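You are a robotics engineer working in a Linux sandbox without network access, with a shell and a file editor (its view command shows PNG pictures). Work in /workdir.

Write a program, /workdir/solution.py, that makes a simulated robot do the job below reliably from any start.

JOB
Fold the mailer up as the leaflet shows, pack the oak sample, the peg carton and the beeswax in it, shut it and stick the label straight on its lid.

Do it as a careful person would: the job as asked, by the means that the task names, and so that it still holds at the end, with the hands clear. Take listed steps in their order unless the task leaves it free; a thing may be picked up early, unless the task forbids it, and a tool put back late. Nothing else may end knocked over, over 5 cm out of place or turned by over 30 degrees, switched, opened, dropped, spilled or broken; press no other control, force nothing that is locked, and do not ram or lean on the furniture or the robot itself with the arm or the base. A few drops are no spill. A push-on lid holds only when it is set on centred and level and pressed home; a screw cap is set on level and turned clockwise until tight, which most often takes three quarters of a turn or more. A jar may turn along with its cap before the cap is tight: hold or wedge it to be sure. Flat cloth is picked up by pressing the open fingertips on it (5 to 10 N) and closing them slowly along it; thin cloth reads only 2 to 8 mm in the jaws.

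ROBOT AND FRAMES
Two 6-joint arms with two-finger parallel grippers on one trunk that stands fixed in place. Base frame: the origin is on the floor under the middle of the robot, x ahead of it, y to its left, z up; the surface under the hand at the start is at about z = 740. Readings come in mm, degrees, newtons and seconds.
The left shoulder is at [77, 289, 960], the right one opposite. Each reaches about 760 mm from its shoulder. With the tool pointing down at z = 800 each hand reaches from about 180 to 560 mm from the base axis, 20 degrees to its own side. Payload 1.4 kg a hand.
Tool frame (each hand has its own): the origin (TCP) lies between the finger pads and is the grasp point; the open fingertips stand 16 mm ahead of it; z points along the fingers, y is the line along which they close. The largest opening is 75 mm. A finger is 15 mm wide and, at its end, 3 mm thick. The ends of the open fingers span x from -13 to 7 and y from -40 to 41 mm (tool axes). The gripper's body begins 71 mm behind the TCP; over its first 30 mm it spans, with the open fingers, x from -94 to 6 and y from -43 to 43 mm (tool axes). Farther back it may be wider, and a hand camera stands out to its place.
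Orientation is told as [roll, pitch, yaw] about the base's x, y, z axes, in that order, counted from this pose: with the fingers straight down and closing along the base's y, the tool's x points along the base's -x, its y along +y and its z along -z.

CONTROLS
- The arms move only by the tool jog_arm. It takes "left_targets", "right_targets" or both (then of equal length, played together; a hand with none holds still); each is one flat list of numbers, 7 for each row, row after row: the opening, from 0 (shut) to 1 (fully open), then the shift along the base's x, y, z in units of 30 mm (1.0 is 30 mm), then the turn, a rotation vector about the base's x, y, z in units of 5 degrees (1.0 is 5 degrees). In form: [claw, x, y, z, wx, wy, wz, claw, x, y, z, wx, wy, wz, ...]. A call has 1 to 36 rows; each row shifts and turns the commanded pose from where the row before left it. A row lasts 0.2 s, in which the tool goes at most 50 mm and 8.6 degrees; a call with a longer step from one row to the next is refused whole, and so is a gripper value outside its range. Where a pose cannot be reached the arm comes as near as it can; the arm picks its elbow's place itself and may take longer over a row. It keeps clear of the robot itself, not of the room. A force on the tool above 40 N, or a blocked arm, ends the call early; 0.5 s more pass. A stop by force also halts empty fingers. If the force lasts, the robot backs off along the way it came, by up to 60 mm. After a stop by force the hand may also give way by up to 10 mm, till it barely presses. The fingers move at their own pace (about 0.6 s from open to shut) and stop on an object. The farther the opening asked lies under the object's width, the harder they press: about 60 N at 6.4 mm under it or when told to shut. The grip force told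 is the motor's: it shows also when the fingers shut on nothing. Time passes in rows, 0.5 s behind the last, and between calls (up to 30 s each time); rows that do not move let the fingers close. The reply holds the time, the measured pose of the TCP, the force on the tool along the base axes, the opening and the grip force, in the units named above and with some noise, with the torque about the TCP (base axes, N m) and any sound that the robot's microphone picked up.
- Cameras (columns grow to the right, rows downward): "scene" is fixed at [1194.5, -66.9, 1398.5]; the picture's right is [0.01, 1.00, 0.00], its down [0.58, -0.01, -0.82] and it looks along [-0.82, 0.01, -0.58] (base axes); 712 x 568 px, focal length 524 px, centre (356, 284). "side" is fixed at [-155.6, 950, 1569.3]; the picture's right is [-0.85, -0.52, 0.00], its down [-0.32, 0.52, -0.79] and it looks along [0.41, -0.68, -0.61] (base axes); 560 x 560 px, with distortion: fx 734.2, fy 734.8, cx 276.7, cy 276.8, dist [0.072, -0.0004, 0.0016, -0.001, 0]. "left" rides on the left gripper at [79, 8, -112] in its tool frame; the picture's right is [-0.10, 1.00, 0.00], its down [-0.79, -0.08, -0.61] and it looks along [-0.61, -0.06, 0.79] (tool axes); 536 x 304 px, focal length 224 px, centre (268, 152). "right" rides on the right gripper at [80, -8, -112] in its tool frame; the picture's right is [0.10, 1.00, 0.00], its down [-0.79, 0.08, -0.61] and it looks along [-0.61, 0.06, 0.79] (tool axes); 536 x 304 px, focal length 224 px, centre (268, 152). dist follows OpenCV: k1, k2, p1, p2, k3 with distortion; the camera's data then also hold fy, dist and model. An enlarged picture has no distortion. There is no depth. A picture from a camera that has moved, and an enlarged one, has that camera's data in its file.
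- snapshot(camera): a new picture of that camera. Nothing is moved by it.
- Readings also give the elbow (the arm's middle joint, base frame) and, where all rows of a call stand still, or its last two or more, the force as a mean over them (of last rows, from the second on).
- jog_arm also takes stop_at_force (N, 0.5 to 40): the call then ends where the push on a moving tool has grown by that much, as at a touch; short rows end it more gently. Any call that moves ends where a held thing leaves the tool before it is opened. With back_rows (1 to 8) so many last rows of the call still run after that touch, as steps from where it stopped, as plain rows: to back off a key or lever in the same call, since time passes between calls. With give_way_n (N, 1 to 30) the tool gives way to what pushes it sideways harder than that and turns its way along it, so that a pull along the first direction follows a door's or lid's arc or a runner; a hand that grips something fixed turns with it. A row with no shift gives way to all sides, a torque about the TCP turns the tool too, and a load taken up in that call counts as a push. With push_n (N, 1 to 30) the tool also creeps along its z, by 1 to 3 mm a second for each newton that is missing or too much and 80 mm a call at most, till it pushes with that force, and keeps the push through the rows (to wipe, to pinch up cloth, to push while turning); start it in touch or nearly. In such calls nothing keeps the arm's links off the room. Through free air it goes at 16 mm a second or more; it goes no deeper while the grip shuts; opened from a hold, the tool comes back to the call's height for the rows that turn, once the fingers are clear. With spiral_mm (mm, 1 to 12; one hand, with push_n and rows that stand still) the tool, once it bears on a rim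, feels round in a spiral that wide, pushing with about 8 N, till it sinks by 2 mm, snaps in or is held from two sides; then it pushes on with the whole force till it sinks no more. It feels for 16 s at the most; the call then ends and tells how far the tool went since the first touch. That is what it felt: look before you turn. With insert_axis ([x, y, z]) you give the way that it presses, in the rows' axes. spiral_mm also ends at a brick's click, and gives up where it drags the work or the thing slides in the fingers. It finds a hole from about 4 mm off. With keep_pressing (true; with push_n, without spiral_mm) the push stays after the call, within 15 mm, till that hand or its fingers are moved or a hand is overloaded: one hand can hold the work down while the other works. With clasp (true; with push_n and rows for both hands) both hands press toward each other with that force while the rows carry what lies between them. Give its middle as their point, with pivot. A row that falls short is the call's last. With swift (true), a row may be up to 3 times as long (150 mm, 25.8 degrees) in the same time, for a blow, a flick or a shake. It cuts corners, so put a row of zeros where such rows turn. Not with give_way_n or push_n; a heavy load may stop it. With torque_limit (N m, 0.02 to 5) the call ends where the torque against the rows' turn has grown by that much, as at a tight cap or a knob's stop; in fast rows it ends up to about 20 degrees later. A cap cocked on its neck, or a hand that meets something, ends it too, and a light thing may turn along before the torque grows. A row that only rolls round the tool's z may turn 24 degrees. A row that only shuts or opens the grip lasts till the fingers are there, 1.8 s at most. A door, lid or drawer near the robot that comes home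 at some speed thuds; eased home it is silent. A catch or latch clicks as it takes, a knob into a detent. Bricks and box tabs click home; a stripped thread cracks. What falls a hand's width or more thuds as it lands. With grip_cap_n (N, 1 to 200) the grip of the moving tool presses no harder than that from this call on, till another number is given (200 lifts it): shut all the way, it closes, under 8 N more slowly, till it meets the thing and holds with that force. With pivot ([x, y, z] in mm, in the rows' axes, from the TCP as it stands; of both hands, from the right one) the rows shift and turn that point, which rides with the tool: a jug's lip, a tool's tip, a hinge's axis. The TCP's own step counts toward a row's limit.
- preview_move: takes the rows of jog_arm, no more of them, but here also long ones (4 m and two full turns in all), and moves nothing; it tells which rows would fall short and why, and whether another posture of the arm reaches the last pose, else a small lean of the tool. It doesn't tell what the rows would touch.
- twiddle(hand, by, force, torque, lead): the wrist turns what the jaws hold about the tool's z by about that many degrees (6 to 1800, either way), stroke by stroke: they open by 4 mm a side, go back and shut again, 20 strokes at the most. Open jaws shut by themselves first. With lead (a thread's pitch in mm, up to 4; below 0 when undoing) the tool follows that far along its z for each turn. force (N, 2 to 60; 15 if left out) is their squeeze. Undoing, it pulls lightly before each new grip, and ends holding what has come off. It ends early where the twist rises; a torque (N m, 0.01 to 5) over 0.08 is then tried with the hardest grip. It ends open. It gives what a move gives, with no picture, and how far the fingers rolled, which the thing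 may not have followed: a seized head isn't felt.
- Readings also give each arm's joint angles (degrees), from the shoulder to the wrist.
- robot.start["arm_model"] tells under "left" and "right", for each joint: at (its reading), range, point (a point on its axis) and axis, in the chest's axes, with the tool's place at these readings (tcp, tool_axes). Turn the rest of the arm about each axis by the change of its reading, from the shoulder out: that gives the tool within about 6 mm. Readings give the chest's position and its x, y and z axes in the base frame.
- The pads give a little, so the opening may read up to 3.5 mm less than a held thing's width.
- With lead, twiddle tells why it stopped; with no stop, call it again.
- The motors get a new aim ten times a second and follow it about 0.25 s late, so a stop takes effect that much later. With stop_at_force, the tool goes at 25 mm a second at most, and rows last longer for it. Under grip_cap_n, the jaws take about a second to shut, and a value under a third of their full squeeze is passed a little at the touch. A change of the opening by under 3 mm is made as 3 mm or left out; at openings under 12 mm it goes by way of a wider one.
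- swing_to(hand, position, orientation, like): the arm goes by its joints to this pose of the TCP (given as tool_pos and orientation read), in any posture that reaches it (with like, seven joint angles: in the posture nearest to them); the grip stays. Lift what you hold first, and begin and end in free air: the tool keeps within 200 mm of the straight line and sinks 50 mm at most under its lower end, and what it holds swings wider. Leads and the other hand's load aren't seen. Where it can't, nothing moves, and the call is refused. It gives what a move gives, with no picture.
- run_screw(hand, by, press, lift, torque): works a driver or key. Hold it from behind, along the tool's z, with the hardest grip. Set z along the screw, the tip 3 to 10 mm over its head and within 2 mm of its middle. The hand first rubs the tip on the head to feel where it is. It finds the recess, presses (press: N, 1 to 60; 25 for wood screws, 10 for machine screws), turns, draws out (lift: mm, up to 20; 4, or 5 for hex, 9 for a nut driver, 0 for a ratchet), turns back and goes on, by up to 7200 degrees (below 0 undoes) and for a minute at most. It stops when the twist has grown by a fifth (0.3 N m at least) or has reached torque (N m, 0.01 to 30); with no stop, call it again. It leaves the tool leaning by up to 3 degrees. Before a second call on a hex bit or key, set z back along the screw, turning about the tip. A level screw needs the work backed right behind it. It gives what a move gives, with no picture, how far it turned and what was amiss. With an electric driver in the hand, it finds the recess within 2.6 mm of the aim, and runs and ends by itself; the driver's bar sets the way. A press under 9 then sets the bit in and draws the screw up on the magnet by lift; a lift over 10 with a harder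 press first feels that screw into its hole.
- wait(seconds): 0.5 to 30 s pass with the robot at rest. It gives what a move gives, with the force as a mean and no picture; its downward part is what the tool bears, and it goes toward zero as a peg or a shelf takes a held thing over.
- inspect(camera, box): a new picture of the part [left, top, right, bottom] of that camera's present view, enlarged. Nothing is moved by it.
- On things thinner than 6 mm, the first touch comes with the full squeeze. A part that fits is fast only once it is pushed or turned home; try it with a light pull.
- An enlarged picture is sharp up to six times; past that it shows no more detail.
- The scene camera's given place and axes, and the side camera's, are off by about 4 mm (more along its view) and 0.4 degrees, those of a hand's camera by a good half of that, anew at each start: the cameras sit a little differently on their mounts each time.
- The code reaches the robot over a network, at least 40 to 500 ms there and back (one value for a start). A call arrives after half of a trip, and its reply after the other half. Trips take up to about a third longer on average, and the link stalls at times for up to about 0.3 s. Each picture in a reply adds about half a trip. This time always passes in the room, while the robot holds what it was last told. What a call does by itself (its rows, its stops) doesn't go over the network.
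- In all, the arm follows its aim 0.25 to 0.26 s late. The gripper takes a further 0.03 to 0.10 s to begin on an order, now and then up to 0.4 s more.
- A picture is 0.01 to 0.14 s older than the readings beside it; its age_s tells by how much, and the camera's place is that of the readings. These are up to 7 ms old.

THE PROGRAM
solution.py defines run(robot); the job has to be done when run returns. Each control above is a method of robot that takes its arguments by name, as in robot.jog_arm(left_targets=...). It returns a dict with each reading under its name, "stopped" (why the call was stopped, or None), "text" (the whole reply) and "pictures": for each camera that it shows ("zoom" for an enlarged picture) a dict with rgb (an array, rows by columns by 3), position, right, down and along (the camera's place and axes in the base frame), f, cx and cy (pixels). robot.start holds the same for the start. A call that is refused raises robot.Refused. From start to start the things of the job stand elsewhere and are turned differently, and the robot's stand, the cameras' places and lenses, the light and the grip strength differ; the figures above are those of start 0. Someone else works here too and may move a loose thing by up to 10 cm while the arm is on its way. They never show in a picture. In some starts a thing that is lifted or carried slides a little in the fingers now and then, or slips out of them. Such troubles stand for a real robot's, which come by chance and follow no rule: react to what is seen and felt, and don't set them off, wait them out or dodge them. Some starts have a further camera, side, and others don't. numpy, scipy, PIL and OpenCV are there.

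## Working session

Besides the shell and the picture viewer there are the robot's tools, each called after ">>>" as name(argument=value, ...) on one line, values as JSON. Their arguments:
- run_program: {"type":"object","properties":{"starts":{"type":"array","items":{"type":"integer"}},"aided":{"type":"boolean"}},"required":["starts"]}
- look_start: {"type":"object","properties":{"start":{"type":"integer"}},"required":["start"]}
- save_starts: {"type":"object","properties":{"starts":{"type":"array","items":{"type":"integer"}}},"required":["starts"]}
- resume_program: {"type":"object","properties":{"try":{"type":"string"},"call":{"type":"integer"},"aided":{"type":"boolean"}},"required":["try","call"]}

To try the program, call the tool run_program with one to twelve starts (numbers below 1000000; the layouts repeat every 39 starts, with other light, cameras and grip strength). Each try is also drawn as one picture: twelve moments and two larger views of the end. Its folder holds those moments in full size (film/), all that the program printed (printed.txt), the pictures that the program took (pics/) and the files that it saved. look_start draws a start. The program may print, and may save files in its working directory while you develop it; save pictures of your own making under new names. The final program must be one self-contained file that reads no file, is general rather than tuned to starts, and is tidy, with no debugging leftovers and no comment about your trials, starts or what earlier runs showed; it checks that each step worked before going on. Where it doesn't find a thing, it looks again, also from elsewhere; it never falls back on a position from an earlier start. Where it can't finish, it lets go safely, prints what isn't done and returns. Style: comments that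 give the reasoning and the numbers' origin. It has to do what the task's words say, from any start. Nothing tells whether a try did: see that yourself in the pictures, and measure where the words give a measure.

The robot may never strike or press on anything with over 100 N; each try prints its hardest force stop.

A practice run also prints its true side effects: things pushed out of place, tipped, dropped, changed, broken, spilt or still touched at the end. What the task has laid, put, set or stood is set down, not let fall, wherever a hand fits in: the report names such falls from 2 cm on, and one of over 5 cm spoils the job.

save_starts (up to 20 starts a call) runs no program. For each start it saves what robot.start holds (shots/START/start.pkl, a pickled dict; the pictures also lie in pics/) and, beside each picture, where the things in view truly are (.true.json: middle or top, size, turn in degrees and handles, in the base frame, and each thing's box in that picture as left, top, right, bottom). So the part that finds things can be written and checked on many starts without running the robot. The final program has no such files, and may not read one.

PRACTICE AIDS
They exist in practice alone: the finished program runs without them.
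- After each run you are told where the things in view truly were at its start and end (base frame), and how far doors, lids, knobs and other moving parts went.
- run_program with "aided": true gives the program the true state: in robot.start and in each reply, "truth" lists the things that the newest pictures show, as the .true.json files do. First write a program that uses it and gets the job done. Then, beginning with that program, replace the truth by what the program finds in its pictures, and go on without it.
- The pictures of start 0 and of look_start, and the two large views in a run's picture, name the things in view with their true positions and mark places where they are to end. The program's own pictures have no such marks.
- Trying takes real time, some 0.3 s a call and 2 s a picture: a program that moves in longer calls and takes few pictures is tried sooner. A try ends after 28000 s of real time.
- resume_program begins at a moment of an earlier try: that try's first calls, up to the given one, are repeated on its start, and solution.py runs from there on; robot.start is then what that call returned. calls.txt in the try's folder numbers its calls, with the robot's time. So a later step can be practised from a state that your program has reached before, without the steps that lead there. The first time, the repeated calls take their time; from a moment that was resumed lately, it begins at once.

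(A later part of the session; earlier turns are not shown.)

>>> run_program(starts=[153,154,155,156,157,158,159,160,161,162,163,164], aided=true)

```text
start 153: the program ran to its end; ended at 1025 s after 624 calls; force stops 0; side effects: none; picture: runs/079_start153/film.png
truly, at the start (base frame, mm): mailer middle [357.0, 104.0, 741.0], turned -159.0 degrees; oak sample middle [445.0, 355.0, 748.0], turned -67.0 degrees; mailer inside top [359.0, 100.0, 743.0], turned -159.0 degrees; peg carton middle [272.0, 295.0, 748.0], turned 155.0 degrees; beeswax middle [405.0, 465.0, 748.0], turned 132.0 degrees; label middle [294.0, -345.0, 815.0], turned -94.0 degrees; mailer right back ear middle [281.0, -24.0, 741.0], turned to 0.0 degrees (shut 90.0, open 0.0); mailer right outer wall middle [238.0, 58.0, 741.0], turned to -0.0 degrees (shut 90.0, open 0.0); mailer right wall top middle [202.0, 45.0, 741.0], turned to -0.0 degrees (shut 90.0, open 0.0); mailer right lid wing middle [323.0, -108.0, 741.0], turned to 0.0 degrees (shut 90.0, open 0.0); mailer right inner wall middle [168.0, 32.0, 741.0], turned to -0.0 degrees (shut 90.0, open 0.0); mailer back wall middle [391.0, 16.0, 741.0], turned to -0.0 degrees (shut 90.0, open 0.0); mailer lid middle [423.0, -70.0, 741.0], turned to -0.0 degrees (shut 90.0, open 0.0); mailer right front ear middle [216.0, 149.0, 741.0], turned to -0.0 degrees (shut 90.0, open 0.0); mailer front wall middle [324.0, 191.0, 741.0], turned to 0.0 degrees (shut 90.0, open 0.0); mailer tuck flap middle [455.0, -152.0, 741.0], turned to -0.0 degrees (shut 90.0, open 0.0)
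truly, at the end (base frame, mm): label middle [393.0, -42.0, 810.0], turned -88.0 degrees; mailer right wall top middle [398.0, -110.0, 810.0], turned to 93.0 degrees (shut 90.0, open 0.0); mailer left wall top middle [388.0, 70.0, 810.0], turned to 93.0 degrees (shut 90.0, open 0.0); mailer right outer wall middle [398.0, -113.0, 776.0], turned to 89.6 degrees (shut 90.0, open 0.0); mailer left outer wall middle [388.0, 73.0, 776.0], turned to 89.6 degrees (shut 90.0, open 0.0); mailer right inner wall middle [398.0, -106.0, 776.0], turned to 86.4 degrees (shut 90.0, open 0.0); mailer right lid wing middle [398.0, -100.0, 783.0], turned to 94.3 degrees (shut 90.0, open 0.0); mailer left inner wall middle [388.0, 66.0, 776.0], turned to 86.4 degrees (shut 90.0, open 0.0); mailer left lid wing middle [390.0, 60.0, 783.0], turned to 93.3 degrees (shut 90.0, open 0.0); label feeder middle [327.0, -348.0, 777.0], turned -94.0 degrees; mailer lid middle [393.0, -20.0, 808.0], turned to 91.1 degrees (shut 90.0, open 0.0); mailer front wall middle [334.0, -23.0, 776.0], turned to 89.3 degrees (shut 90.0, open 0.0); mailer back wall middle [451.0, -17.0, 776.0], turned to 91.1 degrees (shut 90.0, open 0.0); mailer leaflet middle [698.0, 356.0, 873.0], turned -87.0 degrees
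truly, parts that move: mailer right back ear turns from 90 (shut) to 0 (open) degrees: 0 at the start, 0 to 172 on the way, 89.5 at the end; mailer right outer wall turns from 90 (shut) to 0 (open) degrees: -0 at the start, -3.7 to 90.4 on the way, 89.6 at the end; mailer right wall top turns from 90 (shut) to 0 (open) degrees: -0 at the start, -0.7 to 98.2 on the way, 93 at the end; mailer right lid wing turns from 90 (shut) to 0 (open) degrees: 0 at the start, 0 to 172 on the way, 94.3 at the end; mailer right inner wall turns from 90 (shut) to 0 (open) degrees: -0 at the start, -0.3 to 104.8 on the way, 86.4 at the end; mailer back wall turns from 90 (shut) to 0 (open) degrees: -0 at the start, -0.1 to 92.3 on the way, 91.1 at the end; mailer lid turns from 90 (shut) to 0 (open) degrees: -0 at the start, -65.2 to 91.2 on the way, 91.1 at the end; mailer right front ear turns from 90 (shut) to 0 (open) degrees: -0 at the start, -0 to 172 on the way, 89.5 at the end

start 154: the program ran to its end; ended at 980 s after 636 calls; force stops 0; side effects: none; picture: runs/079_start154/film.png
truly, at the start (base frame, mm): mailer middle [343.0, -46.0, 741.0], turned -116.0 degrees; oak sample middle [519.0, 358.0, 748.0], turned 151.0 degrees; mailer inside top [346.0, -47.0, 743.0], turned -116.0 degrees; peg carton middle [387.0, 349.0, 748.0], turned -138.0 degrees; beeswax middle [224.0, 333.0, 748.0], turned -176.0 degrees; label middle [269.0, -366.0, 815.0], turned -113.0 degrees; mailer front wall middle [258.0, -5.0, 741.0], turned to 0.0 degrees (shut 90.0, open 0.0); mailer right front ear middle [209.0, -110.0, 741.0], turned to -0.0 degrees (shut 90.0, open 0.0); mailer right outer wall middle [287.0, -161.0, 741.0], turned to -0.0 degrees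 (shut 90.0, open 0.0); mailer left inner wall middle [430.0, 138.0, 741.0], turned to 0.0 degrees (shut 90.0, open 0.0); mailer left front ear middle [310.0, 99.0, 741.0], turned to -0.0 degrees (shut 90.0, open 0.0); mailer right wall top middle [271.0, -195.0, 741.0], turned to 0.0 degrees (shut 90.0, open 0.0); mailer left wall top middle [414.0, 104.0, 741.0], turned to 0.0 degrees (shut 90.0, open 0.0); mailer back wall middle [427.0, -86.0, 741.0], turned to -0.0 degrees (shut 90.0, open 0.0); mailer left outer wall middle [398.0, 70.0, 741.0], turned to -0.0 degrees (shut 90.0, open 0.0); mailer right back ear middle [375.0, -190.0, 741.0], turned to 0.0 degrees (shut 90.0, open 0.0)
truly, at the end (base frame, mm): mailer middle [383.0, -20.0, 741.0], turned -86.0 degrees; label middle [380.0, -46.0, 810.0], turned -87.0 degrees; mailer right wall top middle [389.0, -110.0, 810.0], turned to 93.0 degrees (shut 90.0, open 0.0); mailer left wall top middle [378.0, 70.0, 810.0], turned to 93.1 degrees (shut 90.0, open 0.0); mailer right outer wall middle [389.0, -114.0, 776.0], turned to 89.6 degrees (shut 90.0, open 0.0); mailer left outer wall middle [377.0, 73.0, 776.0], turned to 89.6 degrees (shut 90.0, open 0.0); mailer right inner wall middle [389.0, -106.0, 776.0], turned to 86.4 degrees (shut 90.0, open 0.0); mailer left inner wall middle [378.0, 66.0, 776.0], turned to 86.3 degrees (shut 90.0, open 0.0); mailer right lid wing middle [389.0, -100.0, 783.0], turned to 93.4 degrees (shut 90.0, open 0.0); mailer left lid wing middle [379.0, 60.0, 783.0], turned to 93.6 degrees (shut 90.0, open 0.0); label feeder middle [299.0, -379.0, 777.0], turned -113.0 degrees; mailer lid middle [383.0, -20.0, 808.0], turned to 91.1 degrees (shut 90.0, open 0.0); mailer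 front wall middle [324.0, -24.0, 776.0], turned to 89.3 degrees (shut 90.0, open 0.0); mailer back wall middle [441.0, -17.0, 776.0], turned to 91.1 degrees (shut 90.0, open 0.0); mailer leaflet middle [709.0, 365.0, 873.0], turned -90.0 degrees
truly, parts that move: mailer front wall turns from 90 (shut) to 0 (open) degrees: 0 at the start, -1 to 92.3 on the way, 89.3 at the end; mailer right front ear turns from 90 (shut) to 0 (open) degrees: -0 at the start, -0 to 172 on the way, 90.4 at the end; mailer right outer wall turns from 90 (shut) to 0 (open) degrees: -0 at the start, -2.3 to 90.4 on the way, 89.6 at the end; mailer left inner wall turns from 90 (shut) to 0 (open) degrees: 0 at the start, -0.7 to 105 on the way, 86.3 at the end; mailer left front ear turns from 90 (shut) to 0 (open) degrees: -0 at the start, -0 to 172 on the way, 89.5 at the end; mailer right wall top turns from 90 (shut) to 0 (open) degrees: 0 at the start, -0.4 to 96.2 on the way, 93 at the end; mailer left wall top turns from 90 (shut) to 0 (open) degrees: 0 at the start, -1.1 to 98 on the way, 93.1 at the end; mailer back wall turns from 90 (shut) to 0 (open) degrees: -0 at the start, -0.2 to 92.3 on the way, 91.1 at the end
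Trying to pack the beeswax: stopped in row 6 (left hand): the held thing left the tool; the commanded pose is now the measured one

start 155: the program ran to its end; ended at 1287 s after 710 calls; force stops 0; side effects: none; picture: runs/079_start155/film.png
truly, at the start (base frame, mm): mailer middle [430.0, -116.0, 741.0], turned -97.0 degrees; oak sample middle [581.0, 258.0, 748.0], turned 1.0 degrees; mailer inside top [434.0, -116.0, 743.0], turned -97.0 degrees; peg carton middle [638.0, 141.0, 748.0], turned 34.0 degrees; beeswax middle [433.0, 278.0, 748.0], turned -47.0 degrees; label middle [490.0, -469.0, 815.0], turned -96.0 degrees; label feeder middle [523.0, -472.0, 777.0], turned -96.0 degrees; mailer right inner wall middle [406.0, -318.0, 741.0], turned to 0.0 degrees (shut 90.0, open 0.0); mailer right wall top middle [411.0, -281.0, 741.0], turned to 0.0 degrees (shut 90.0, open 0.0); mailer right outer wall middle [415.0, -243.0, 741.0], turned to -0.0 degrees (shut 90.0, open 0.0); mailer right front ear middle [325.0, -221.0, 741.0], turned to -0.0 degrees (shut 90.0, open 0.0); mailer right back ear middle [508.0, -242.0, 741.0], turned to 0.0 degrees (shut 90.0, open 0.0)
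truly, at the end (base frame, mm): label middle [409.0, -10.0, 810.0], turned -88.0 degrees; mailer right wall top middle [407.0, -79.0, 810.0], turned to 93.1 degrees (shut 90.0, open 0.0); mailer left wall top middle [406.0, 101.0, 810.0], turned to 93.0 degrees (shut 90.0, open 0.0); mailer right outer wall middle [407.0, -83.0, 776.0], turned to 89.6 degrees (shut 90.0, open 0.0); mailer right inner wall middle [407.0, -75.0, 776.0], turned to 86.3 degrees (shut 90.0, open 0.0); mailer left outer wall middle [406.0, 104.0, 776.0], turned to 89.6 degrees (shut 90.0, open 0.0); mailer right lid wing middle [408.0, -69.0, 783.0], turned to 94.0 degrees (shut 90.0, open 0.0); mailer left inner wall middle [406.0, 97.0, 776.0], turned to 86.3 degrees (shut 90.0, open 0.0); mailer left lid wing middle [407.0, 91.0, 783.0], turned to 93.4 degrees (shut 90.0, open 0.0); mailer lid middle [407.0, 11.0, 808.0], turned to 91.1 degrees (shut 90.0, open 0.0); mailer front wall middle [347.0, 10.0, 776.0], turned to 89.3 degrees (shut 90.0, open 0.0); label feeder middle [523.0, -472.0, 777.0], turned -96.0 degrees; mailer leaflet middle [828.0, 230.0, 873.0], turned -90.0 degrees
truly, parts that move: mailer right inner wall turns from 90 (shut) to 0 (open) degrees: 0 at the start, -0.7 to 102.5 on the way, 86.3 at the end; mailer right wall top turns from 90 (shut) to 0 (open) degrees: 0 at the start, -0.9 to 98.2 on the way, 93.1 at the end; mailer right outer wall turns from 90 (shut) to 0 (open) degrees: -0 at the start, -3.5 to 90.4 on the way, 89.6 at the end; mailer right front ear turns from 90 (shut) to 0 (open) degrees: -0 at the start, -0 to 172 on the way, 90.5 at the end; mailer right back ear turns from 90 (shut) to 0 (open) degrees: 0 at the start, 0 to 172 on the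 way, 90 at the end; mailer front wall turns from 90 (shut) to 0 (open) degrees: 0 at the start, -1.8 to 92.3 on the way, 89.3 at the end; mailer right lid wing turns from 90 (shut) to 0 (open) degrees: 0 at the start, 0 to 172 on the way, 94 at the end; mailer left inner wall turns from 90 (shut) to 0 (open) degrees: 0 at the start, -1.1 to 104 on the way, 86.3 at the end
Trying to pack the oak sample: the oak sample is not in the jaws

start 156: the program ran to its end; ended at 898 s after 480 calls; force stops 0; side effects: care box right inner is still touched; picture: runs/079_start156/film.png
truly, at the start (base frame, mm): mailer middle [351.0, -181.0, 741.0], turned -100.0 degrees; oak sample middle [370.0, 132.0, 748.0], turned -42.0 degrees; mailer inside top [355.0, -181.0, 743.0], turned -100.0 degrees; peg carton middle [431.0, 276.0, 748.0], turned -57.0 degrees; beeswax middle [258.0, 293.0, 748.0], turned -12.0 degrees; label middle [443.0, -487.0, 815.0], turned -50.0 degrees; mailer back wall middle [443.0, -197.0, 741.0], turned to -0.0 degrees (shut 90.0, open 0.0); mailer front wall middle [259.0, -164.0, 741.0], turned to 0.0 degrees (shut 90.0, open 0.0); mailer left outer wall middle [373.0, -54.0, 741.0], turned to -0.0 degrees (shut 90.0, open 0.0); mailer left back ear middle [462.0, -82.0, 741.0], turned to 0.0 degrees (shut 90.0, open 0.0); mailer left front ear middle [280.0, -50.0, 741.0], turned to -0.0 degrees (shut 90.0, open 0.0); mailer right outer wall middle [329.0, -307.0, 741.0], turned to -0.0 degrees (shut 90.0, open 0.0); mailer left wall top middle [379.0, -17.0, 741.0], turned to 0.0 degrees (shut 90.0, open 0.0); mailer right back ear middle [421.0, -311.0, 741.0], turned to 0.0 degrees (shut 90.0, open 0.0);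 mailer right front ear middle [240.0, -279.0, 741.0], turned to -0.0 degrees (shut 90.0, open 0.0); mailer lid middle [533.0, -213.0, 741.0], turned to -0.0 degrees (shut 90.0, open 0.0)
truly, at the end (base frame, mm): mailer middle [322.0, -145.0, 741.0], turned -98.0 degrees; oak sample middle [339.0, 231.0, 748.0], turned 0.0 degrees; mailer inside top [326.0, -146.0, 743.0], turned -98.0 degrees; peg carton middle [431.0, 276.0, 748.0], turned -57.0 degrees; beeswax middle [258.0, 293.0, 748.0], turned -12.0 degrees; label middle [443.0, -487.0, 815.0], turned -50.0 degrees; mailer right inner wall middle [297.0, -315.0, 798.0], turned to 38.8 degrees (shut 90.0, open 0.0); mailer right wall top middle [298.0, -306.0, 763.0], turned to 23.4 degrees (shut 90.0, open 0.0); mailer left inner wall middle [351.0, 51.0, 773.0], turned to 0.5 degrees (shut 90.0, open 0.0); mailer right outer wall middle [303.0, -270.0, 751.0], turned to 16.2 degrees (shut 90.0, open 0.0); mailer right back ear middle [375.0, -243.0, 783.0], turned to 92.4 degrees (shut 90.0, open 0.0); mailer left wall top middle [346.0, 16.0, 762.0], turned to 0.4 degrees (shut 90.0, open 0.0); mailer right front ear middle [252.0, -224.0, 784.0], turned to 92.5 degrees (shut 90.0, open 0.0); mailer left outer wall middle [340.0, -20.0, 751.0], turned to 16.4 degrees (shut 90.0, open 0.0); mailer right lid wing middle [473.0, -276.0, 795.0], turned to 1.1 degrees (shut 90.0, open 0.0); mailer left front ear middle [278.0, -47.0, 784.0], turned to 89.0 degrees (shut 90.0, open 0.0)
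truly, parts that move: mailer back wall turns from 90 (shut) to 0 (open) degrees: -0 at the start, -0.5 to 92.3 on the way, 61.7 at the end; mailer front wall turns from 90 (shut) to 0 (open) degrees: 0 at the start, -1 to 92.3 on the way, 53.4 at the end; mailer left outer wall turns from 90 (shut) to 0 (open) degrees: -0 at the start, -3.7 to 46.2 on the way, 16.4 at the end; mailer left back ear turns from 90 (shut) to 0 (open) degrees: 0 at the start, 0 to 172 on the way, 89.5 at the end; mailer left front ear turns from 90 (shut) to 0 (open) degrees: -0 at the start, -0 to 172 on the way, 89 at the end; mailer right outer wall turns from 90 (shut) to 0 (open) degrees: -0 at the start, -4.4 to 90.4 on the way, 16.2 at the end; mailer left wall top turns from 90 (shut) to 0 (open) degrees: 0 at the start, -1 to 9.5 on the way, 0.4 at the end; mailer right back ear turns from 90 (shut) to 0 (open) degrees: 0 at the start, 0 to 172 on the way, 92.4 at the end
Trying to raise the walls and roll the right side: a pose is out of reach
Trying to raise the walls and roll the right side: the card is not in the jaws
Trying to raise the walls and roll the right side: the card is not in the jaws
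Trying to raise the walls and roll the right side: the card is not in the jaws

start 157: the program ran to its end; ended at 1098 s after 711 calls; force stops 0; side effects: none; picture: runs/079_start157/film.png
truly, at the start (base frame, mm): mailer middle [437.0, 38.0, 741.0], turned -90.0 degrees; oak sample middle [615.0, 257.0, 748.0], turned -134.0 degrees; mailer inside top [441.0, 38.0, 743.0], turned -90.0 degrees; peg carton middle [537.0, 432.0, 748.0], turned 128.0 degrees; beeswax middle [336.0, 284.0, 748.0], turned 161.0 degrees; label middle [360.0, -294.0, 815.0], turned -118.0 degrees; mailer right front ear middle [344.0, -78.0, 741.0], turned to -0.0 degrees (shut 90.0, open 0.0); mailer left inner wall middle [439.0, 241.0, 741.0], turned to 0.0 degrees (shut 90.0, open 0.0); mailer left wall top middle [438.0, 204.0, 741.0], turned to 0.0 degrees (shut 90.0, open 0.0); mailer front wall middle [344.0, 39.0, 741.0], turned to 0.0 degrees (shut 90.0, open 0.0); mailer left front ear middle [346.0, 155.0, 741.0], turned to -0.0 degrees (shut 90.0, open 0.0); mailer left outer wall middle [438.0, 166.0, 741.0], turned to -0.0 degrees (shut 90.0, open 0.0); mailer right outer wall middle [436.0, -90.0, 741.0], turned to -0.0 degrees (shut 90.0, open 0.0); mailer right wall top middle [436.0, -128.0, 741.0], turned to 0.0 degrees (shut 90.0, open 0.0); mailer right inner wall middle [436.0, -165.0, 741.0], turned to 0.0 degrees (shut 90.0, open 0.0); mailer left back ear middle [530.0, 154.0, 741.0], turned to 0.0 degrees (shut 90.0, open 0.0)
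truly, at the end (base frame, mm): label middle [384.0, -21.0, 810.0], turned -92.0 degrees; mailer right wall top middle [381.0, -88.0, 810.0], turned to 93.1 degrees (shut 90.0, open 0.0); mailer left wall top middle [386.0, 93.0, 810.0], turned to 93.1 degrees (shut 90.0, open 0.0); label feeder middle [389.0, -310.0, 777.0], turned -118.0 degrees; mailer right outer wall middle [381.0, -91.0, 776.0], turned to 89.6 degrees (shut 90.0, open 0.0); mailer left outer wall middle [386.0, 96.0, 776.0], turned to 89.6 degrees (shut 90.0, open 0.0); mailer right inner wall middle [381.0, -84.0, 776.0], turned to 86.3 degrees (shut 90.0, open 0.0); mailer left inner wall middle [386.0, 89.0, 776.0], turned to 86.3 degrees (shut 90.0, open 0.0); mailer right lid wing middle [382.0, -78.0, 783.0], turned to 92.8 degrees (shut 90.0, open 0.0); mailer left lid wing middle [387.0, 82.0, 783.0], turned to 94.4 degrees (shut 90.0, open 0.0); mailer lid middle [384.0, 2.0, 808.0], turned to 91.2 degrees (shut 90.0, open 0.0); mailer front wall middle [324.0, 4.0, 776.0], turned to 89.3 degrees (shut 90.0, open 0.0); mailer leaflet middle [804.0, 366.0, 873.0], turned -89.0 degrees
truly, parts that move: mailer right front ear turns from 90 (shut) to 0 (open) degrees: -0 at the start, -0 to 172 on the way, 89.5 at the end; mailer left inner wall turns from 90 (shut) to 0 (open) degrees: 0 at the start, -0.1 to 102.7 on the way, 86.3 at the end; mailer left wall top turns from 90 (shut) to 0 (open) degrees: 0 at the start, -0.4 to 98.2 on the way, 93.1 at the end; mailer front wall turns from 90 (shut) to 0 (open) degrees: 0 at the start, -2.9 to 92.3 on the way, 89.3 at the end; mailer left front ear turns from 90 (shut) to 0 (open) degrees: -0 at the start, -0 to 172 on the way, 89.5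 at the end; mailer left outer wall turns from 90 (shut) to 0 (open) degrees: -0 at the start, -2.4 to 90.4 on the way, 89.6 at the end; mailer right outer wall turns from 90 (shut) to 0 (open) degrees: -0 at the start, -6.9 to 90.4 on the way, 89.6 at the end; mailer right wall top turns from 90 (shut) to 0 (open) degrees: 0 at the start, -2.5 to 98.2 on the way, 93.1 at the end

start 158: the program ran to its end; ended at 1074 s after 705 calls; force stops 1, the hardest at 40 N; side effects: none; picture: runs/079_start158/film.png
truly, at the start (base frame, mm): mailer middle [402.0, -41.0, 741.0], turned -139.0 degrees; oak sample middle [377.0, 330.0, 748.0], turned 68.0 degrees; mailer inside top [405.0, -44.0, 743.0], turned -139.0 degrees; peg carton middle [558.0, 217.0, 748.0], turned -108.0 degrees; beeswax middle [327.0, 172.0, 748.0], turned -91.0 degrees; label middle [471.0, -411.0, 815.0], turned -67.0 degrees; mailer right outer wall middle [306.0, -125.0, 741.0], turned to -0.0 degrees (shut 90.0, open 0.0); mailer right wall top middle [278.0, -150.0, 741.0], turned to -0.0 degrees (shut 90.0, open 0.0); mailer right inner wall middle [250.0, -175.0, 741.0], turned to -0.0 degrees (shut 90.0, open 0.0); mailer front wall middle [340.0, 29.0, 741.0], turned to 0.0 degrees (shut 90.0, open 0.0); mailer right front ear middle [254.0, -49.0, 741.0], turned to -0.0 degrees (shut 90.0, open 0.0); mailer right back ear middle [376.0, -187.0, 741.0], turned to 0.0 degrees (shut 90.0, open 0.0); mailer left front ear middle [428.0, 106.0, 741.0], turned to -0.0 degrees (shut 90.0, open 0.0); mailer back wall middle [464.0, -111.0, 741.0], turned to -0.0 degrees (shut 90.0, open 0.0); mailer right lid wing middle [444.0, -251.0, 741.0], turned to 0.0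 degrees (shut 90.0, open 0.0); mailer left outer wall middle [498.0, 44.0, 741.0], turned to -0.0 degrees (shut 90.0, open 0.0)
truly, at the end (base frame, mm): mailer middle [381.0, -19.0, 741.0], turned -89.0 degrees; label middle [379.0, -36.0, 810.0], turned -89.0 degrees; mailer right wall top middle [382.0, -109.0, 810.0], turned to 93.1 degrees (shut 90.0, open 0.0); mailer left wall top middle [379.0, 71.0, 810.0], turned to 93.0 degrees (shut 90.0, open 0.0); mailer right outer wall middle [382.0, -112.0, 776.0], turned to 89.6 degrees (shut 90.0, open 0.0); mailer right inner wall middle [382.0, -105.0, 776.0], turned to 86.3 degrees (shut 90.0, open 0.0); mailer right lid wing middle [383.0, -100.0, 783.0], turned to 92.7 degrees (shut 90.0, open 0.0); mailer left outer wall middle [379.0, 75.0, 776.0], turned to 89.6 degrees (shut 90.0, open 0.0); mailer left inner wall middle [379.0, 67.0, 776.0], turned to 86.4 degrees (shut 90.0, open 0.0); mailer left lid wing middle [381.0, 61.0, 783.0], turned to 93.7 degrees (shut 90.0, open 0.0); mailer lid middle [381.0, -19.0, 808.0], turned to 91.1 degrees (shut 90.0, open 0.0); mailer front wall middle [321.0, -20.0, 776.0], turned to 89.3 degrees (shut 90.0, open 0.0); mailer back wall middle [439.0, -18.0, 776.0], turned to 91.1 degrees (shut 90.0, open 0.0); label feeder middle [502.0, -399.0, 777.0], turned -67.0 degrees; mailer leaflet middle [801.0, 259.0, 873.0], turned -90.0 degrees
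truly, parts that move: mailer right outer wall turns from 90 (shut) to 0 (open) degrees: -0 at the start, -1.6 to 90.4 on the way, 89.6 at the end; mailer right wall top turns from 90 (shut) to 0 (open) degrees: -0 at the start, -0.1 to 97.9 on the way, 93.1 at the end; mailer right inner wall turns from 90 (shut) to 0 (open) degrees: -0 at the start, -0.1 to 103.1 on the way, 86.3 at the end; mailer front wall turns from 90 (shut) to 0 (open) degrees: 0 at the start, -1 to 92.3 on the way, 89.3 at the end; mailer right front ear turns from 90 (shut) to 0 (open) degrees: -0 at the start, -0 to 172 on the way, 90.4 at the end; mailer right back ear turns from 90 (shut) to 0 (open) degrees: 0 at the start, 0 to 172 on the way, 90.3 at the end; mailer left front ear turns from 90 (shut) to 0 (open) degrees: -0 at the start, -0 to 172 on the way, 89.5 at the end; mailer back wall turns from 90 (shut) to 0 (open) degrees: -0 at the start, -0.1 to 92.3 on the way, 91.1 at the end
Trying to pack the oak sample: stopped in row 5 (left hand): the held thing left the tool; the commanded pose is now the measured one

start 159: the program ran to its end; ended at 847 s after 544 calls; force stops 4, the hardest at 45 N; side effects: none; picture: runs/079_start159/film.png
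truly, at the start (base frame, mm): mailer middle [456.0, -129.0, 741.0], turned -101.0 degrees; oak sample middle [451.0, 205.0, 748.0], turned 13.0 degrees; mailer inside top [460.0, -130.0, 743.0], turned -101.0 degrees; peg carton middle [233.0, 109.0, 748.0], turned -146.0 degrees; beeswax middle [276.0, -62.0, 748.0], turned -104.0 degrees; label middle [242.0, -312.0, 815.0], turned -65.0 degrees; mailer right front ear middle [343.0, -225.0, 741.0], turned to -0.0 degrees (shut 90.0, open 0.0); label feeder middle [272.0, -298.0, 777.0], turned -65.0 degrees; mailer front wall middle [365.0, -111.0, 741.0], turned to 0.0 degrees (shut 90.0, open 0.0); mailer left front ear middle [388.0, 3.0, 741.0], turned to -0.0 degrees (shut 90.0, open 0.0); mailer right outer wall middle [431.0, -255.0, 741.0], turned to -0.0 degrees (shut 90.0, open 0.0); mailer right wall top middle [424.0, -292.0, 741.0], turned to 0.0 degrees (shut 90.0, open 0.0); mailer right inner wall middle [417.0, -328.0, 741.0], turned to 0.0 degrees (shut 90.0, open 0.0); mailer left wall top middle [488.0, 34.0, 741.0], turned to 0.0 degrees (shut 90.0, open 0.0); mailer left inner wall middle [496.0, 70.0, 741.0], turned to 0.0 degrees (shut 90.0, open 0.0); mailer left outer wall middle [481.0, -4.0, 741.0], turned to -0.0 degrees (shut 90.0, open 0.0)
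truly, at the end (base frame, mm): mailer middle [367.0, -107.0, 742.0], turned -80.0 degrees; oak sample middle [515.0, 286.0, 748.0], turned -37.0 degrees; mailer inside top [371.0, -106.0, 743.0], turned -80.0 degrees; peg carton middle [363.0, 335.0, 748.0], turned 1.0 degrees; beeswax middle [280.0, 283.0, 748.0], turned -34.0 degrees; label middle [242.0, -312.0, 815.0], turned -65.0 degrees; mailer right inner wall middle [401.0, -302.0, 774.0], turned to 0.0 degrees (shut 90.0, open 0.0); mailer left inner wall middle [334.0, 87.0, 779.0], turned to 1.1 degrees (shut 90.0, open 0.0); mailer right wall top middle [395.0, -267.0, 763.0], turned to -0.2 degrees (shut 90.0, open 0.0); mailer left wall top middle [340.0, 53.0, 765.0], turned to 1.1 degrees (shut 90.0, open 0.0); mailer right outer wall middle [389.0, -231.0, 752.0], turned to 16.9 degrees (shut 90.0, open 0.0); mailer left outer wall middle [346.0, 18.0, 753.0], turned to 18.9 degrees (shut 90.0, open 0.0); label feeder middle [272.0, -299.0, 777.0], turned -65.0 degrees; mailer right front ear middle [291.0, -210.0, 768.0], turned to 92.2 degrees (shut 90.0, open 0.0); mailer left front ear middle [261.0, -34.0, 768.0], turned to 91.7 degrees (shut 90.0, open 0.0); mailer right back ear middle [473.0, -180.0, 768.0], turned to 89.3 degrees (shut 90.0, open 0.0)
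truly, parts that move: mailer right front ear turns from 90 (shut) to 0 (open) degrees: -0 at the start, -0 to 172 on the way, 92.2 at the end; mailer front wall turns from 90 (shut) to 0 (open) degrees: 0 at the start, -5.1 to 0.4 on the way, -0.4 at the end; mailer left front ear turns from 90 (shut) to 0 (open) degrees: -0 at the start, -0 to 172 on the way, 91.7 at the end; mailer right outer wall turns from 90 (shut) to 0 (open) degrees: -0 at the start, -8.7 to 45.2 on the way, 16.9 at the end; mailer right wall top turns from 90 (shut) to 0 (open) degrees: 0 at the start, -2.9 to 9.1 on the way, -0.2 at the end; mailer right inner wall turns from 90 (shut) to 0 (open) degrees: 0 at the start, -2.6 to 8.3 on the way, 0 at the end; mailer left wall top turns from 90 (shut) to 0 (open) degrees: 0 at the start, -1.9 to 8.9 on the way, 1.1 at the end; mailer left inner wall turns from 90 (shut) to 0 (open) degrees: 0 at the start, -1.7 to 8.1 on the way, 1.1 at the end
Trying to fold the right front ear: a pose is out of reach
Trying to fold the right front ear: a pose is out of reach
Trying to fold the right front ear: a pose is out of reach
Trying to crease the right flap: the card is not in the jaws
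Trying to crease the front wall: stopped in row 16 (right hand): the force on the tool passed its limit at 40 N (the readings are from after the stop); the commanded pose is now the measured one
Trying to crease the front wall: stopped in row 2 (right hand): the force on the tool passed its limit at 44 N (the readings are from after the stop); the commanded pose is now the measured one
Trying to crease the front wall: stopped in row 17 (right hand): the force on the tool passed its limit at 45 N (the readings are from after the stop); the commanded pose is now the measured one
Trying to crease the front wall: stopped in row 17 (right hand): the force on the tool passed its limit at 45 N (the readings are from after the stop); the commanded pose is now the measured one

start 160: the program ran to its end; ended at 1157 s after 675 calls; force stops 0; side effects: none; picture: runs/079_start160/film.png
truly, at the start (base frame, mm): mailer middle [412.0, -100.0, 741.0], turned -81.0 degrees; oak sample middle [504.0, 176.0, 748.0], turned -1.0 degrees; mailer inside top [416.0, -99.0, 743.0], turned -81.0 degrees; peg carton middle [463.0, 306.0, 748.0], turned -84.0 degrees; beeswax middle [292.0, 222.0, 748.0], turned -53.0 degrees; label middle [318.0, -481.0, 815.0], turned -75.0 degrees; label feeder middle [350.0, -472.0, 777.0], turned -75.0 degrees; mailer left inner wall middle [382.0, 101.0, 741.0], turned to 0.0 degrees (shut 90.0, open 0.0); mailer left wall top middle [387.0, 64.0, 741.0], turned to 0.0 degrees (shut 90.0, open 0.0); mailer left front ear middle [304.0, 2.0, 741.0], turned to -0.0 degrees (shut 90.0, open 0.0); mailer left outer wall middle [393.0, 27.0, 741.0], turned to -0.0 degrees (shut 90.0, open 0.0); mailer left back ear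 middle [486.0, 29.0, 741.0], turned to 0.0 degrees (shut 90.0, open 0.0); mailer front wall middle [320.0, -113.0, 741.0], turned to 0.0 degrees (shut 90.0, open 0.0); mailer right inner wall middle [442.0, -301.0, 741.0], turned to 0.0 degrees (shut 90.0, open 0.0); mailer back wall middle [505.0, -86.0, 741.0], turned to -0.0 degrees (shut 90.0, open 0.0); mailer left lid wing middle [580.0, 34.0, 741.0], turned to 0.0 degrees (shut 90.0, open 0.0)
truly, at the end (base frame, mm): label middle [397.0, -25.0, 810.0], turned 90.0 degrees; mailer right wall top middle [395.0, -93.0, 810.0], turned to 93.0 degrees (shut 90.0, open 0.0); mailer left wall top middle [394.0, 87.0, 810.0], turned to 93.1 degrees (shut 90.0, open 0.0); mailer left outer wall middle [394.0, 90.0, 776.0], turned to 89.6 degrees (shut 90.0, open 0.0); mailer right outer wall middle [395.0, -97.0, 776.0], turned to 89.6 degrees (shut 90.0, open 0.0); mailer left inner wall middle [394.0, 83.0, 776.0], turned to 86.3 degrees (shut 90.0, open 0.0); mailer right inner wall middle [395.0, -89.0, 776.0], turned to 86.4 degrees (shut 90.0, open 0.0); mailer left lid wing middle [395.0, 77.0, 783.0], turned to 94.3 degrees (shut 90.0, open 0.0); mailer right lid wing middle [396.0, -83.0, 783.0], turned to 93.9 degrees (shut 90.0, open 0.0); mailer lid middle [395.0, -3.0, 808.0], turned to 91.4 degrees (shut 90.0, open 0.0); mailer front wall middle [335.0, -3.0, 776.0], turned to 89.4 degrees (shut 90.0, open 0.0); mailer back wall middle [453.0, -3.0, 776.0], turned to 90.7 degrees (shut 90.0, open 0.0); label feeder middle [350.0, -472.0, 777.0], turned -75.0 degrees; mailer leaflet middle [733.0, 239.0, 873.0], turned -91.0 degrees
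truly, parts that move: mailer left inner wall turns from 90 (shut) to 0 (open) degrees: 0 at the start, -0.8 to 103.1 on the way, 86.3 at the end; mailer left wall top turns from 90 (shut) to 0 (open) degrees: 0 at the start, -0.9 to 98.1 on the way, 93.1 at the end; mailer left front ear turns from 90 (shut) to 0 (open) degrees: -0 at the start, -0 to 172 on the way, 89.5 at the end; mailer left outer wall turns from 90 (shut) to 0 (open) degrees: -0 at the start, -3.8 to 90.4 on the way, 89.6 at the end; mailer left back ear turns from 90 (shut) to 0 (open) degrees: 0 at the start, 0 to 172 on the way, 89.5 at the end; mailer front wall turns from 90 (shut) to 0 (open) degrees: 0 at the start, -0.8 to 92.3 on the way, 89.4 at the end; mailer right inner wall turns from 90 (shut) to 0 (open) degrees: 0 at the start, -0.2 to 101.7 on the way, 86.4 at the end; mailer back wall turns from 90 (shut) to 0 (open) degrees: -0 at the start, -0.2 to 92.3 on the way, 90.7 at the end
Trying to make room: stopped in row 6 (left hand): the held thing left the tool; the commanded pose is now the measured one

start 161: the program ran to its end; ended at 1165 s after 724 calls; force stops 0; side effects: none; picture: runs/079_start161/film.png
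truly, at the start (base frame, mm): mailer middle [271.0, 93.0, 741.0], turned -94.0 degrees; oak sample middle [461.0, 371.0, 748.0], turned -39.0 degrees; mailer inside top [275.0, 93.0, 743.0], turned -94.0 degrees; peg carton middle [351.0, 403.0, 748.0], turned -92.0 degrees; beeswax middle [337.0, 497.0, 748.0], turned -69.0 degrees; label middle [397.0, -247.0, 815.0], turned -119.0 degrees; mailer right outer wall middle [263.0, -35.0, 741.0], turned to -0.0 degrees (shut 90.0, open 0.0); mailer back wall middle [365.0, 87.0, 741.0], turned to -0.0 degrees (shut 90.0, open 0.0); mailer front wall middle [178.0, 99.0, 741.0], turned to -0.0 degrees (shut 90.0, open 0.0); mailer right back ear middle [356.0, -29.0, 741.0], turned to 0.0 degrees (shut 90.0, open 0.0); mailer right front ear middle [172.0, -17.0, 741.0], turned to -0.0 degrees (shut 90.0, open 0.0); mailer right wall top middle [261.0, -72.0, 741.0], turned to 0.0 degrees (shut 90.0, open 0.0); mailer left inner wall middle [284.0, 296.0, 741.0], turned to 0.0 degrees (shut 90.0, open 0.0); mailer right inner wall middle [259.0, -109.0, 741.0], turned to 0.0 degrees (shut 90.0, open 0.0); mailer left wall top middle [282.0, 259.0, 741.0], turned to 0.0 degrees (shut 90.0, open 0.0); mailer left outer wall middle [279.0, 221.0, 741.0], turned to -0.0 degrees (shut 90.0, open 0.0)
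truly, at the end (base frame, mm): label middle [390.0, -18.0, 810.0], turned -91.0 degrees; label feeder middle [426.0, -263.0, 777.0], turned -119.0 degrees; mailer right wall top middle [389.0, -87.0, 810.0], turned to 93.0 degrees (shut 90.0, open 0.0); mailer left wall top middle [396.0, 93.0, 810.0], turned to 93.1 degrees (shut 90.0, open 0.0); mailer right outer wall middle [389.0, -91.0, 776.0], turned to 89.6 degrees (shut 90.0, open 0.0); mailer left outer wall middle [396.0, 96.0, 776.0], turned to 89.6 degrees (shut 90.0, open 0.0); mailer right inner wall middle [390.0, -83.0, 776.0], turned to 86.4 degrees (shut 90.0, open 0.0); mailer left inner wall middle [396.0, 89.0, 776.0], turned to 86.3 degrees (shut 90.0, open 0.0); mailer right lid wing middle [391.0, -78.0, 783.0], turned to 92.1 degrees (shut 90.0, open 0.0); mailer left lid wing middle [397.0, 83.0, 783.0], turned to 93.6 degrees (shut 90.0, open 0.0); mailer lid middle [393.0, 3.0, 808.0], turned to 91.1 degrees (shut 90.0, open 0.0); mailer front wall middle [333.0, 5.0, 776.0], turned to 89.3 degrees (shut 90.0, open 0.0); mailer back wall middle [451.0, 1.0, 776.0], turned to 91.1 degrees (shut 90.0, open 0.0); mailer leaflet middle [673.0, 421.0, 873.0], turned -89.0 degrees
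truly, parts that move: mailer right outer wall turns from 90 (shut) to 0 (open) degrees: -0 at the start, -4.2 to 90.4 on the way, 89.6 at the end; mailer back wall turns from 90 (shut) to 0 (open) degrees: -0 at the start, -0.3 to 92.3 on the way, 91.1 at the end; mailer front wall turns from 90 (shut) to 0 (open) degrees: -0 at the start, -1 to 92.3 on the way, 89.3 at the end; mailer right back ear turns from 90 (shut) to 0 (open) degrees: 0 at the start, 0 to 172 on the way, 89.5 at the end; mailer right front ear turns from 90 (shut) to 0 (open) degrees: -0 at the start, -0 to 172 on the way, 89.6 at the end; mailer right wall top turns from 90 (shut) to 0 (open) degrees: 0 at the start, -1.1 to 94.1 on the way, 93 at the end; mailer left inner wall turns from 90 (shut) to 0 (open) degrees: 0 at the start, -0.5 to 108.1 on the way, 86.3 at the end; mailer right inner wall turns from 90 (shut) to 0 (open) degrees: 0 at the start, -0.8 to 107.6 on the way, 86.4 at the end

start 162: the program ran to its end; ended at 1095 s after 693 calls; force stops 0; side effects: none; picture: runs/079_start162/film.png
truly, at the start (base frame, mm): mailer middle [274.0, -94.0, 741.0], turned -88.0 degrees; oak sample middle [466.0, 149.0, 748.0], turned -97.0 degrees; mailer inside top [278.0, -94.0, 743.0], turned -88.0 degrees; peg carton middle [361.0, 220.0, 748.0], turned 70.0 degrees; beeswax middle [255.0, 235.0, 748.0], turned 60.0 degrees; label middle [486.0, -346.0, 815.0], turned -91.0 degrees; mailer right outer wall middle [277.0, -222.0, 741.0], turned to -0.0 degrees (shut 90.0, open 0.0); mailer right back ear middle [369.0, -208.0, 741.0], turned to 0.0 degrees (shut 90.0, open 0.0); mailer back wall middle [367.0, -92.0, 741.0], turned to -0.0 degrees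 (shut 90.0, open 0.0); mailer right wall top middle [278.0, -260.0, 741.0], turned to 0.0 degrees (shut 90.0, open 0.0); mailer right front ear middle [185.0, -213.0, 741.0], turned to -0.0 degrees (shut 90.0, open 0.0); mailer front wall middle [180.0, -97.0, 741.0], turned to -0.0 degrees (shut 90.0, open 0.0); mailer right inner wall middle [279.0, -297.0, 741.0], turned to 0.0 degrees (shut 90.0, open 0.0); mailer right lid wing middle [462.0, -197.0, 741.0], turned to 0.0 degrees (shut 90.0, open 0.0); mailer lid middle [459.0, -89.0, 741.0], turned to -0.0 degrees (shut 90.0, open 0.0); mailer left back ear middle [362.0, 25.0, 741.0], turned to 0.0 degrees (shut 90.0, open 0.0)
truly, at the end (base frame, mm): label middle [389.0, -25.0, 810.0], turned -91.0 degrees; mailer right wall top middle [387.0, -94.0, 810.0], turned to 93.0 degrees (shut 90.0, open 0.0); mailer left wall top middle [392.0, 87.0, 810.0], turned to 93.0 degrees (shut 90.0, open 0.0); mailer right outer wall middle [387.0, -97.0, 776.0], turned to 89.6 degrees (shut 90.0, open 0.0); mailer left outer wall middle [392.0, 90.0, 776.0], turned to 89.6 degrees (shut 90.0, open 0.0); mailer right inner wall middle [387.0, -90.0, 776.0], turned to 86.4 degrees (shut 90.0, open 0.0); mailer left inner wall middle [392.0, 83.0, 776.0], turned to 86.4 degrees (shut 90.0, open 0.0); mailer right lid wing middle [388.0, -84.0, 783.0], turned to 93.8 degrees (shut 90.0, open 0.0); mailer left lid wing middle [393.0, 77.0, 783.0], turned to 92.6 degrees (shut 90.0, open 0.0); label feeder middle [519.0, -347.0, 777.0], turned -91.0 degrees; mailer lid middle [390.0, -4.0, 808.0], turned to 91.2 degrees (shut 90.0, open 0.0); mailer front wall middle [330.0, -2.0, 776.0], turned to 89.3 degrees (shut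 90.0, open 0.0); mailer back wall middle [448.0, -5.0, 776.0], turned to 91.1 degrees (shut 90.0, open 0.0); mailer leaflet middle [707.0, 237.0, 873.0], turned -89.0 degrees
truly, parts that move: mailer right outer wall turns from 90 (shut) to 0 (open) degrees: -0 at the start, -5.7 to 90.4 on the way, 89.6 at the end; mailer right back ear turns from 90 (shut) to 0 (open) degrees: 0 at the start, 0 to 172 on the way, 89.5 at the end; mailer back wall turns from 90 (shut) to 0 (open) degrees: -0 at the start, -0 to 92.3 on the way, 91.1 at the end; mailer right wall top turns from 90 (shut) to 0 (open) degrees: 0 at the start, -1.5 to 98.2 on the way, 93 at the end; mailer right front ear turns from 90 (shut) to 0 (open) degrees: -0 at the start, -0 to 172 on the way, 89.6 at the end; mailer front wall turns from 90 (shut) to 0 (open) degrees: -0 at the start, -1.5 to 92.3 on the way, 89.3 at the end; mailer right inner wall turns from 90 (shut) to 0 (open) degrees: 0 at the start, -1.1 to 103.4 on the way, 86.4 at the end; mailer right lid wing turns from 90 (shut) to 0 (open) degrees: 0 at the start, 0 to 172 on the way, 93.8 at the end

start 163: the program ran to its end; ended at 1252 s after 626 calls; force stops 1, the hardest at 48 N; side effects: none; picture: runs/079_start163/film.png
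truly, at the start (base frame, mm): mailer middle [366.0, -20.0, 741.0], turned -87.0 degrees; oak sample middle [531.0, 375.0, 748.0], turned -112.0 degrees; mailer inside top [370.0, -19.0, 743.0], turned -87.0 degrees; peg carton middle [423.0, 370.0, 748.0], turned -75.0 degrees; beeswax middle [318.0, 352.0, 748.0], turned 148.0 degrees; label middle [393.0, -336.0, 815.0], turned -83.0 degrees; label feeder middle [426.0, -332.0, 777.0], turned -83.0 degrees; mailer left inner wall middle [357.0, 183.0, 741.0], turned to 0.0 degrees (shut 90.0, open 0.0); mailer left wall top middle [359.0, 146.0, 741.0], turned to 0.0 degrees (shut 90.0, open 0.0); mailer left outer wall middle [360.0, 108.0, 741.0], turned to -0.0 degrees (shut 90.0, open 0.0); mailer left front ear middle [269.0, 93.0, 741.0], turned to -0.0 degrees (shut 90.0, open 0.0); mailer right inner wall middle [375.0, -223.0, 741.0], turned to 0.0 degrees (shut 90.0, open 0.0); mailer right wall top middle [373.0, -185.0, 741.0], turned to 0.0 degrees (shut 90.0, open 0.0); mailer left back ear middle [453.0, 101.0, 741.0], turned to 0.0 degrees (shut 90.0, open 0.0); mailer right front ear middle [279.0, -140.0, 741.0], turned to -0.0 degrees (shut 90.0, open 0.0); mailer right outer wall middle [371.0, -147.0, 741.0], turned to -0.0 degrees (shut 90.0, open 0.0)
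truly, at the end (base frame, mm): label middle [391.0, -22.0, 810.0], turned -91.0 degrees; mailer right wall top middle [389.0, -92.0, 810.0], turned to 93.1 degrees (shut 90.0, open 0.0); mailer left wall top middle [395.0, 88.0, 810.0], turned to 93.0 degrees (shut 90.0, open 0.0); mailer right outer wall middle [389.0, -95.0, 776.0], turned to 89.6 degrees (shut 90.0, open 0.0); mailer left outer wall middle [395.0, 92.0, 776.0], turned to 89.6 degrees (shut 90.0, open 0.0); mailer right inner wall middle [389.0, -88.0, 776.0], turned to 86.3 degrees (shut 90.0, open 0.0); mailer left inner wall middle [395.0, 85.0, 776.0], turned to 86.4 degrees (shut 90.0, open 0.0); mailer right lid wing middle [390.0, -82.0, 783.0], turned to 94.7 degrees (shut 90.0, open 0.0); mailer left lid wing middle [396.0, 78.0, 783.0], turned to 94.1 degrees (shut 90.0, open 0.0); label feeder middle [426.0, -332.0, 777.0], turned -84.0 degrees; mailer lid middle [392.0, -2.0, 808.0], turned to 91.1 degrees (shut 90.0, open 0.0); mailer front wall middle [333.0, 0.0, 776.0], turned to 89.3 degrees (shut 90.0, open 0.0); mailer back wall middle [450.0, -4.0, 776.0], turned to 91.1 degrees (shut 90.0, open 0.0); mailer leaflet middle [741.0, 353.0, 873.0], turned -87.0 degrees
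truly, parts that move: mailer left inner wall turns from 90 (shut) to 0 (open) degrees: 0 at the start, -0.6 to 106.8 on the way, 86.4 at the end; mailer left wall top turns from 90 (shut) to 0 (open) degrees: 0 at the start, -0.9 to 98.2 on the way, 93 at the end; mailer left outer wall turns from 90 (shut) to 0 (open) degrees: -0 at the start, -3.7 to 90.4 on the way, 89.6 at the end; mailer left front ear turns from 90 (shut) to 0 (open) degrees: -0 at the start, -0 to 172 on the way, 89.5 at the end; mailer right inner wall turns from 90 (shut) to 0 (open) degrees: 0 at the start, -0.7 to 103 on the way, 86.3 at the end; mailer right wall top turns from 90 (shut) to 0 (open) degrees: 0 at the start, -0.9 to 98.1 on the way, 93.1 at the end; mailer left back ear turns from 90 (shut) to 0 (open) degrees: 0 at the start, 0 to 172 on the way, 89.5 at the end; mailer right front ear turns from 90 (shut) to 0 (open) degrees: -0 at the start, -0 to 172 on the way, 89.6 at the end

start 164: the program ran to its end; ended at 1147 s after 675 calls; force stops 0; side effects: none; picture: runs/079_start164/film.png
truly, at the start (base frame, mm): mailer middle [326.0, 70.0, 741.0], turned -84.0 degrees; oak sample middle [426.0, 302.0, 748.0], turned 86.0 degrees; mailer inside top [330.0, 70.0, 743.0], turned -84.0 degrees; peg carton middle [569.0, 365.0, 748.0], turned 141.0 degrees; beeswax middle [396.0, 436.0, 748.0], turned 162.0 degrees; label middle [351.0, -332.0, 815.0], turned -105.0 degrees; mailer left inner wall middle [303.0, 272.0, 741.0], turned to 0.0 degrees (shut 90.0, open 0.0); mailer front wall middle [233.0, 59.0, 741.0], turned to 0.0 degrees (shut 90.0, open 0.0); mailer left wall top middle [307.0, 235.0, 741.0], turned to 0.0 degrees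 (shut 90.0, open 0.0); mailer right front ear middle [247.0, -56.0, 741.0], turned to -0.0 degrees (shut 90.0, open 0.0); mailer right outer wall middle [340.0, -57.0, 741.0], turned to -0.0 degrees (shut 90.0, open 0.0); mailer left outer wall middle [311.0, 197.0, 741.0], turned to -0.0 degrees (shut 90.0, open 0.0); mailer left front ear middle [221.0, 175.0, 741.0], turned to -0.0 degrees (shut 90.0, open 0.0); mailer right wall top middle [344.0, -95.0, 741.0], turned to 0.0 degrees (shut 90.0, open 0.0); mailer right inner wall middle [349.0, -132.0, 741.0], turned to 0.0 degrees (shut 90.0, open 0.0); mailer left back ear middle [404.0, 196.0, 741.0], turned to 0.0 degrees (shut 90.0, open 0.0)
truly, at the end (base frame, mm): mailer middle [437.0, 15.0, 741.0], turned -104.0 degrees; label middle [430.0, -5.0, 810.0], turned -104.0 degrees; mailer left wall top middle [460.0, 103.0, 810.0], turned to 93.1 degrees (shut 90.0, open 0.0); mailer left outer wall middle [461.0, 106.0, 776.0], turned to 89.6 degrees (shut 90.0, open 0.0); mailer left inner wall middle [459.0, 99.0, 776.0], turned to 86.3 degrees (shut 90.0, open 0.0); mailer left lid wing middle [458.0, 93.0, 783.0], turned to 94.3 degrees (shut 90.0, open 0.0); mailer right wall top middle [415.0, -72.0, 810.0], turned to 93.4 degrees (shut 90.0, open 0.0); mailer right outer wall middle [414.0, -75.0, 776.0], turned to 89.6 degrees (shut 90.0, open 0.0); mailer right inner wall middle [416.0, -68.0, 776.0], turned to 86.0 degrees (shut 90.0, open 0.0); label feeder middle [383.0, -341.0, 777.0], turned -105.0 degrees; mailer right lid wing middle [418.0, -63.0, 782.0], turned to 93.2 degrees (shut 90.0, open 0.0); mailer lid middle [438.0, 15.0, 808.0], turned to 91.3 degrees (shut 90.0, open 0.0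); mailer tuck flap middle [383.0, 29.0, 775.0], turned to 88.3 degrees (shut 90.0, open 0.0); mailer front wall middle [380.0, 30.0, 776.0], turned to 89.3 degrees (shut 90.0, open 0.0); mailer back wall middle [494.0, 1.0, 776.0], turned to 91.0 degrees (shut 90.0, open 0.0); mailer leaflet middle [759.0, 365.0, 873.0], turned -90.0 degrees
truly, parts that move: mailer left inner wall turns from 90 (shut) to 0 (open) degrees: 0 at the start, -0.2 to 101.5 on the way, 86.3 at the end; mailer front wall turns from 90 (shut) to 0 (open) degrees: 0 at the start, -1.2 to 92.3 on the way, 89.3 at the end; mailer left wall top turns from 90 (shut) to 0 (open) degrees: 0 at the start, -0.6 to 98 on the way, 93.1 at the end; mailer right front ear turns from 90 (shut) to 0 (open) degrees: -0 at the start, -0 to 172 on the way, 89.5 at the end; mailer right outer wall turns from 90 (shut) to 0 (open) degrees: -0 at the start, -3.2 to 90.4 on the way, 89.6 at the end; mailer left outer wall turns from 90 (shut) to 0 (open) degrees: -0 at the start, -2.5 to 90.4 on the way, 89.6 at the end; mailer left front ear turns from 90 (shut) to 0 (open) degrees: -0 at the start, -0 to 172 on the way, 89.5 at the end; mailer right wall top turns from 90 (shut) to 0 (open) degrees: 0 at the start, -0.6 to 97.8 on the way, 93.4 at the end
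Trying to shut the lid: it does not show as done
```

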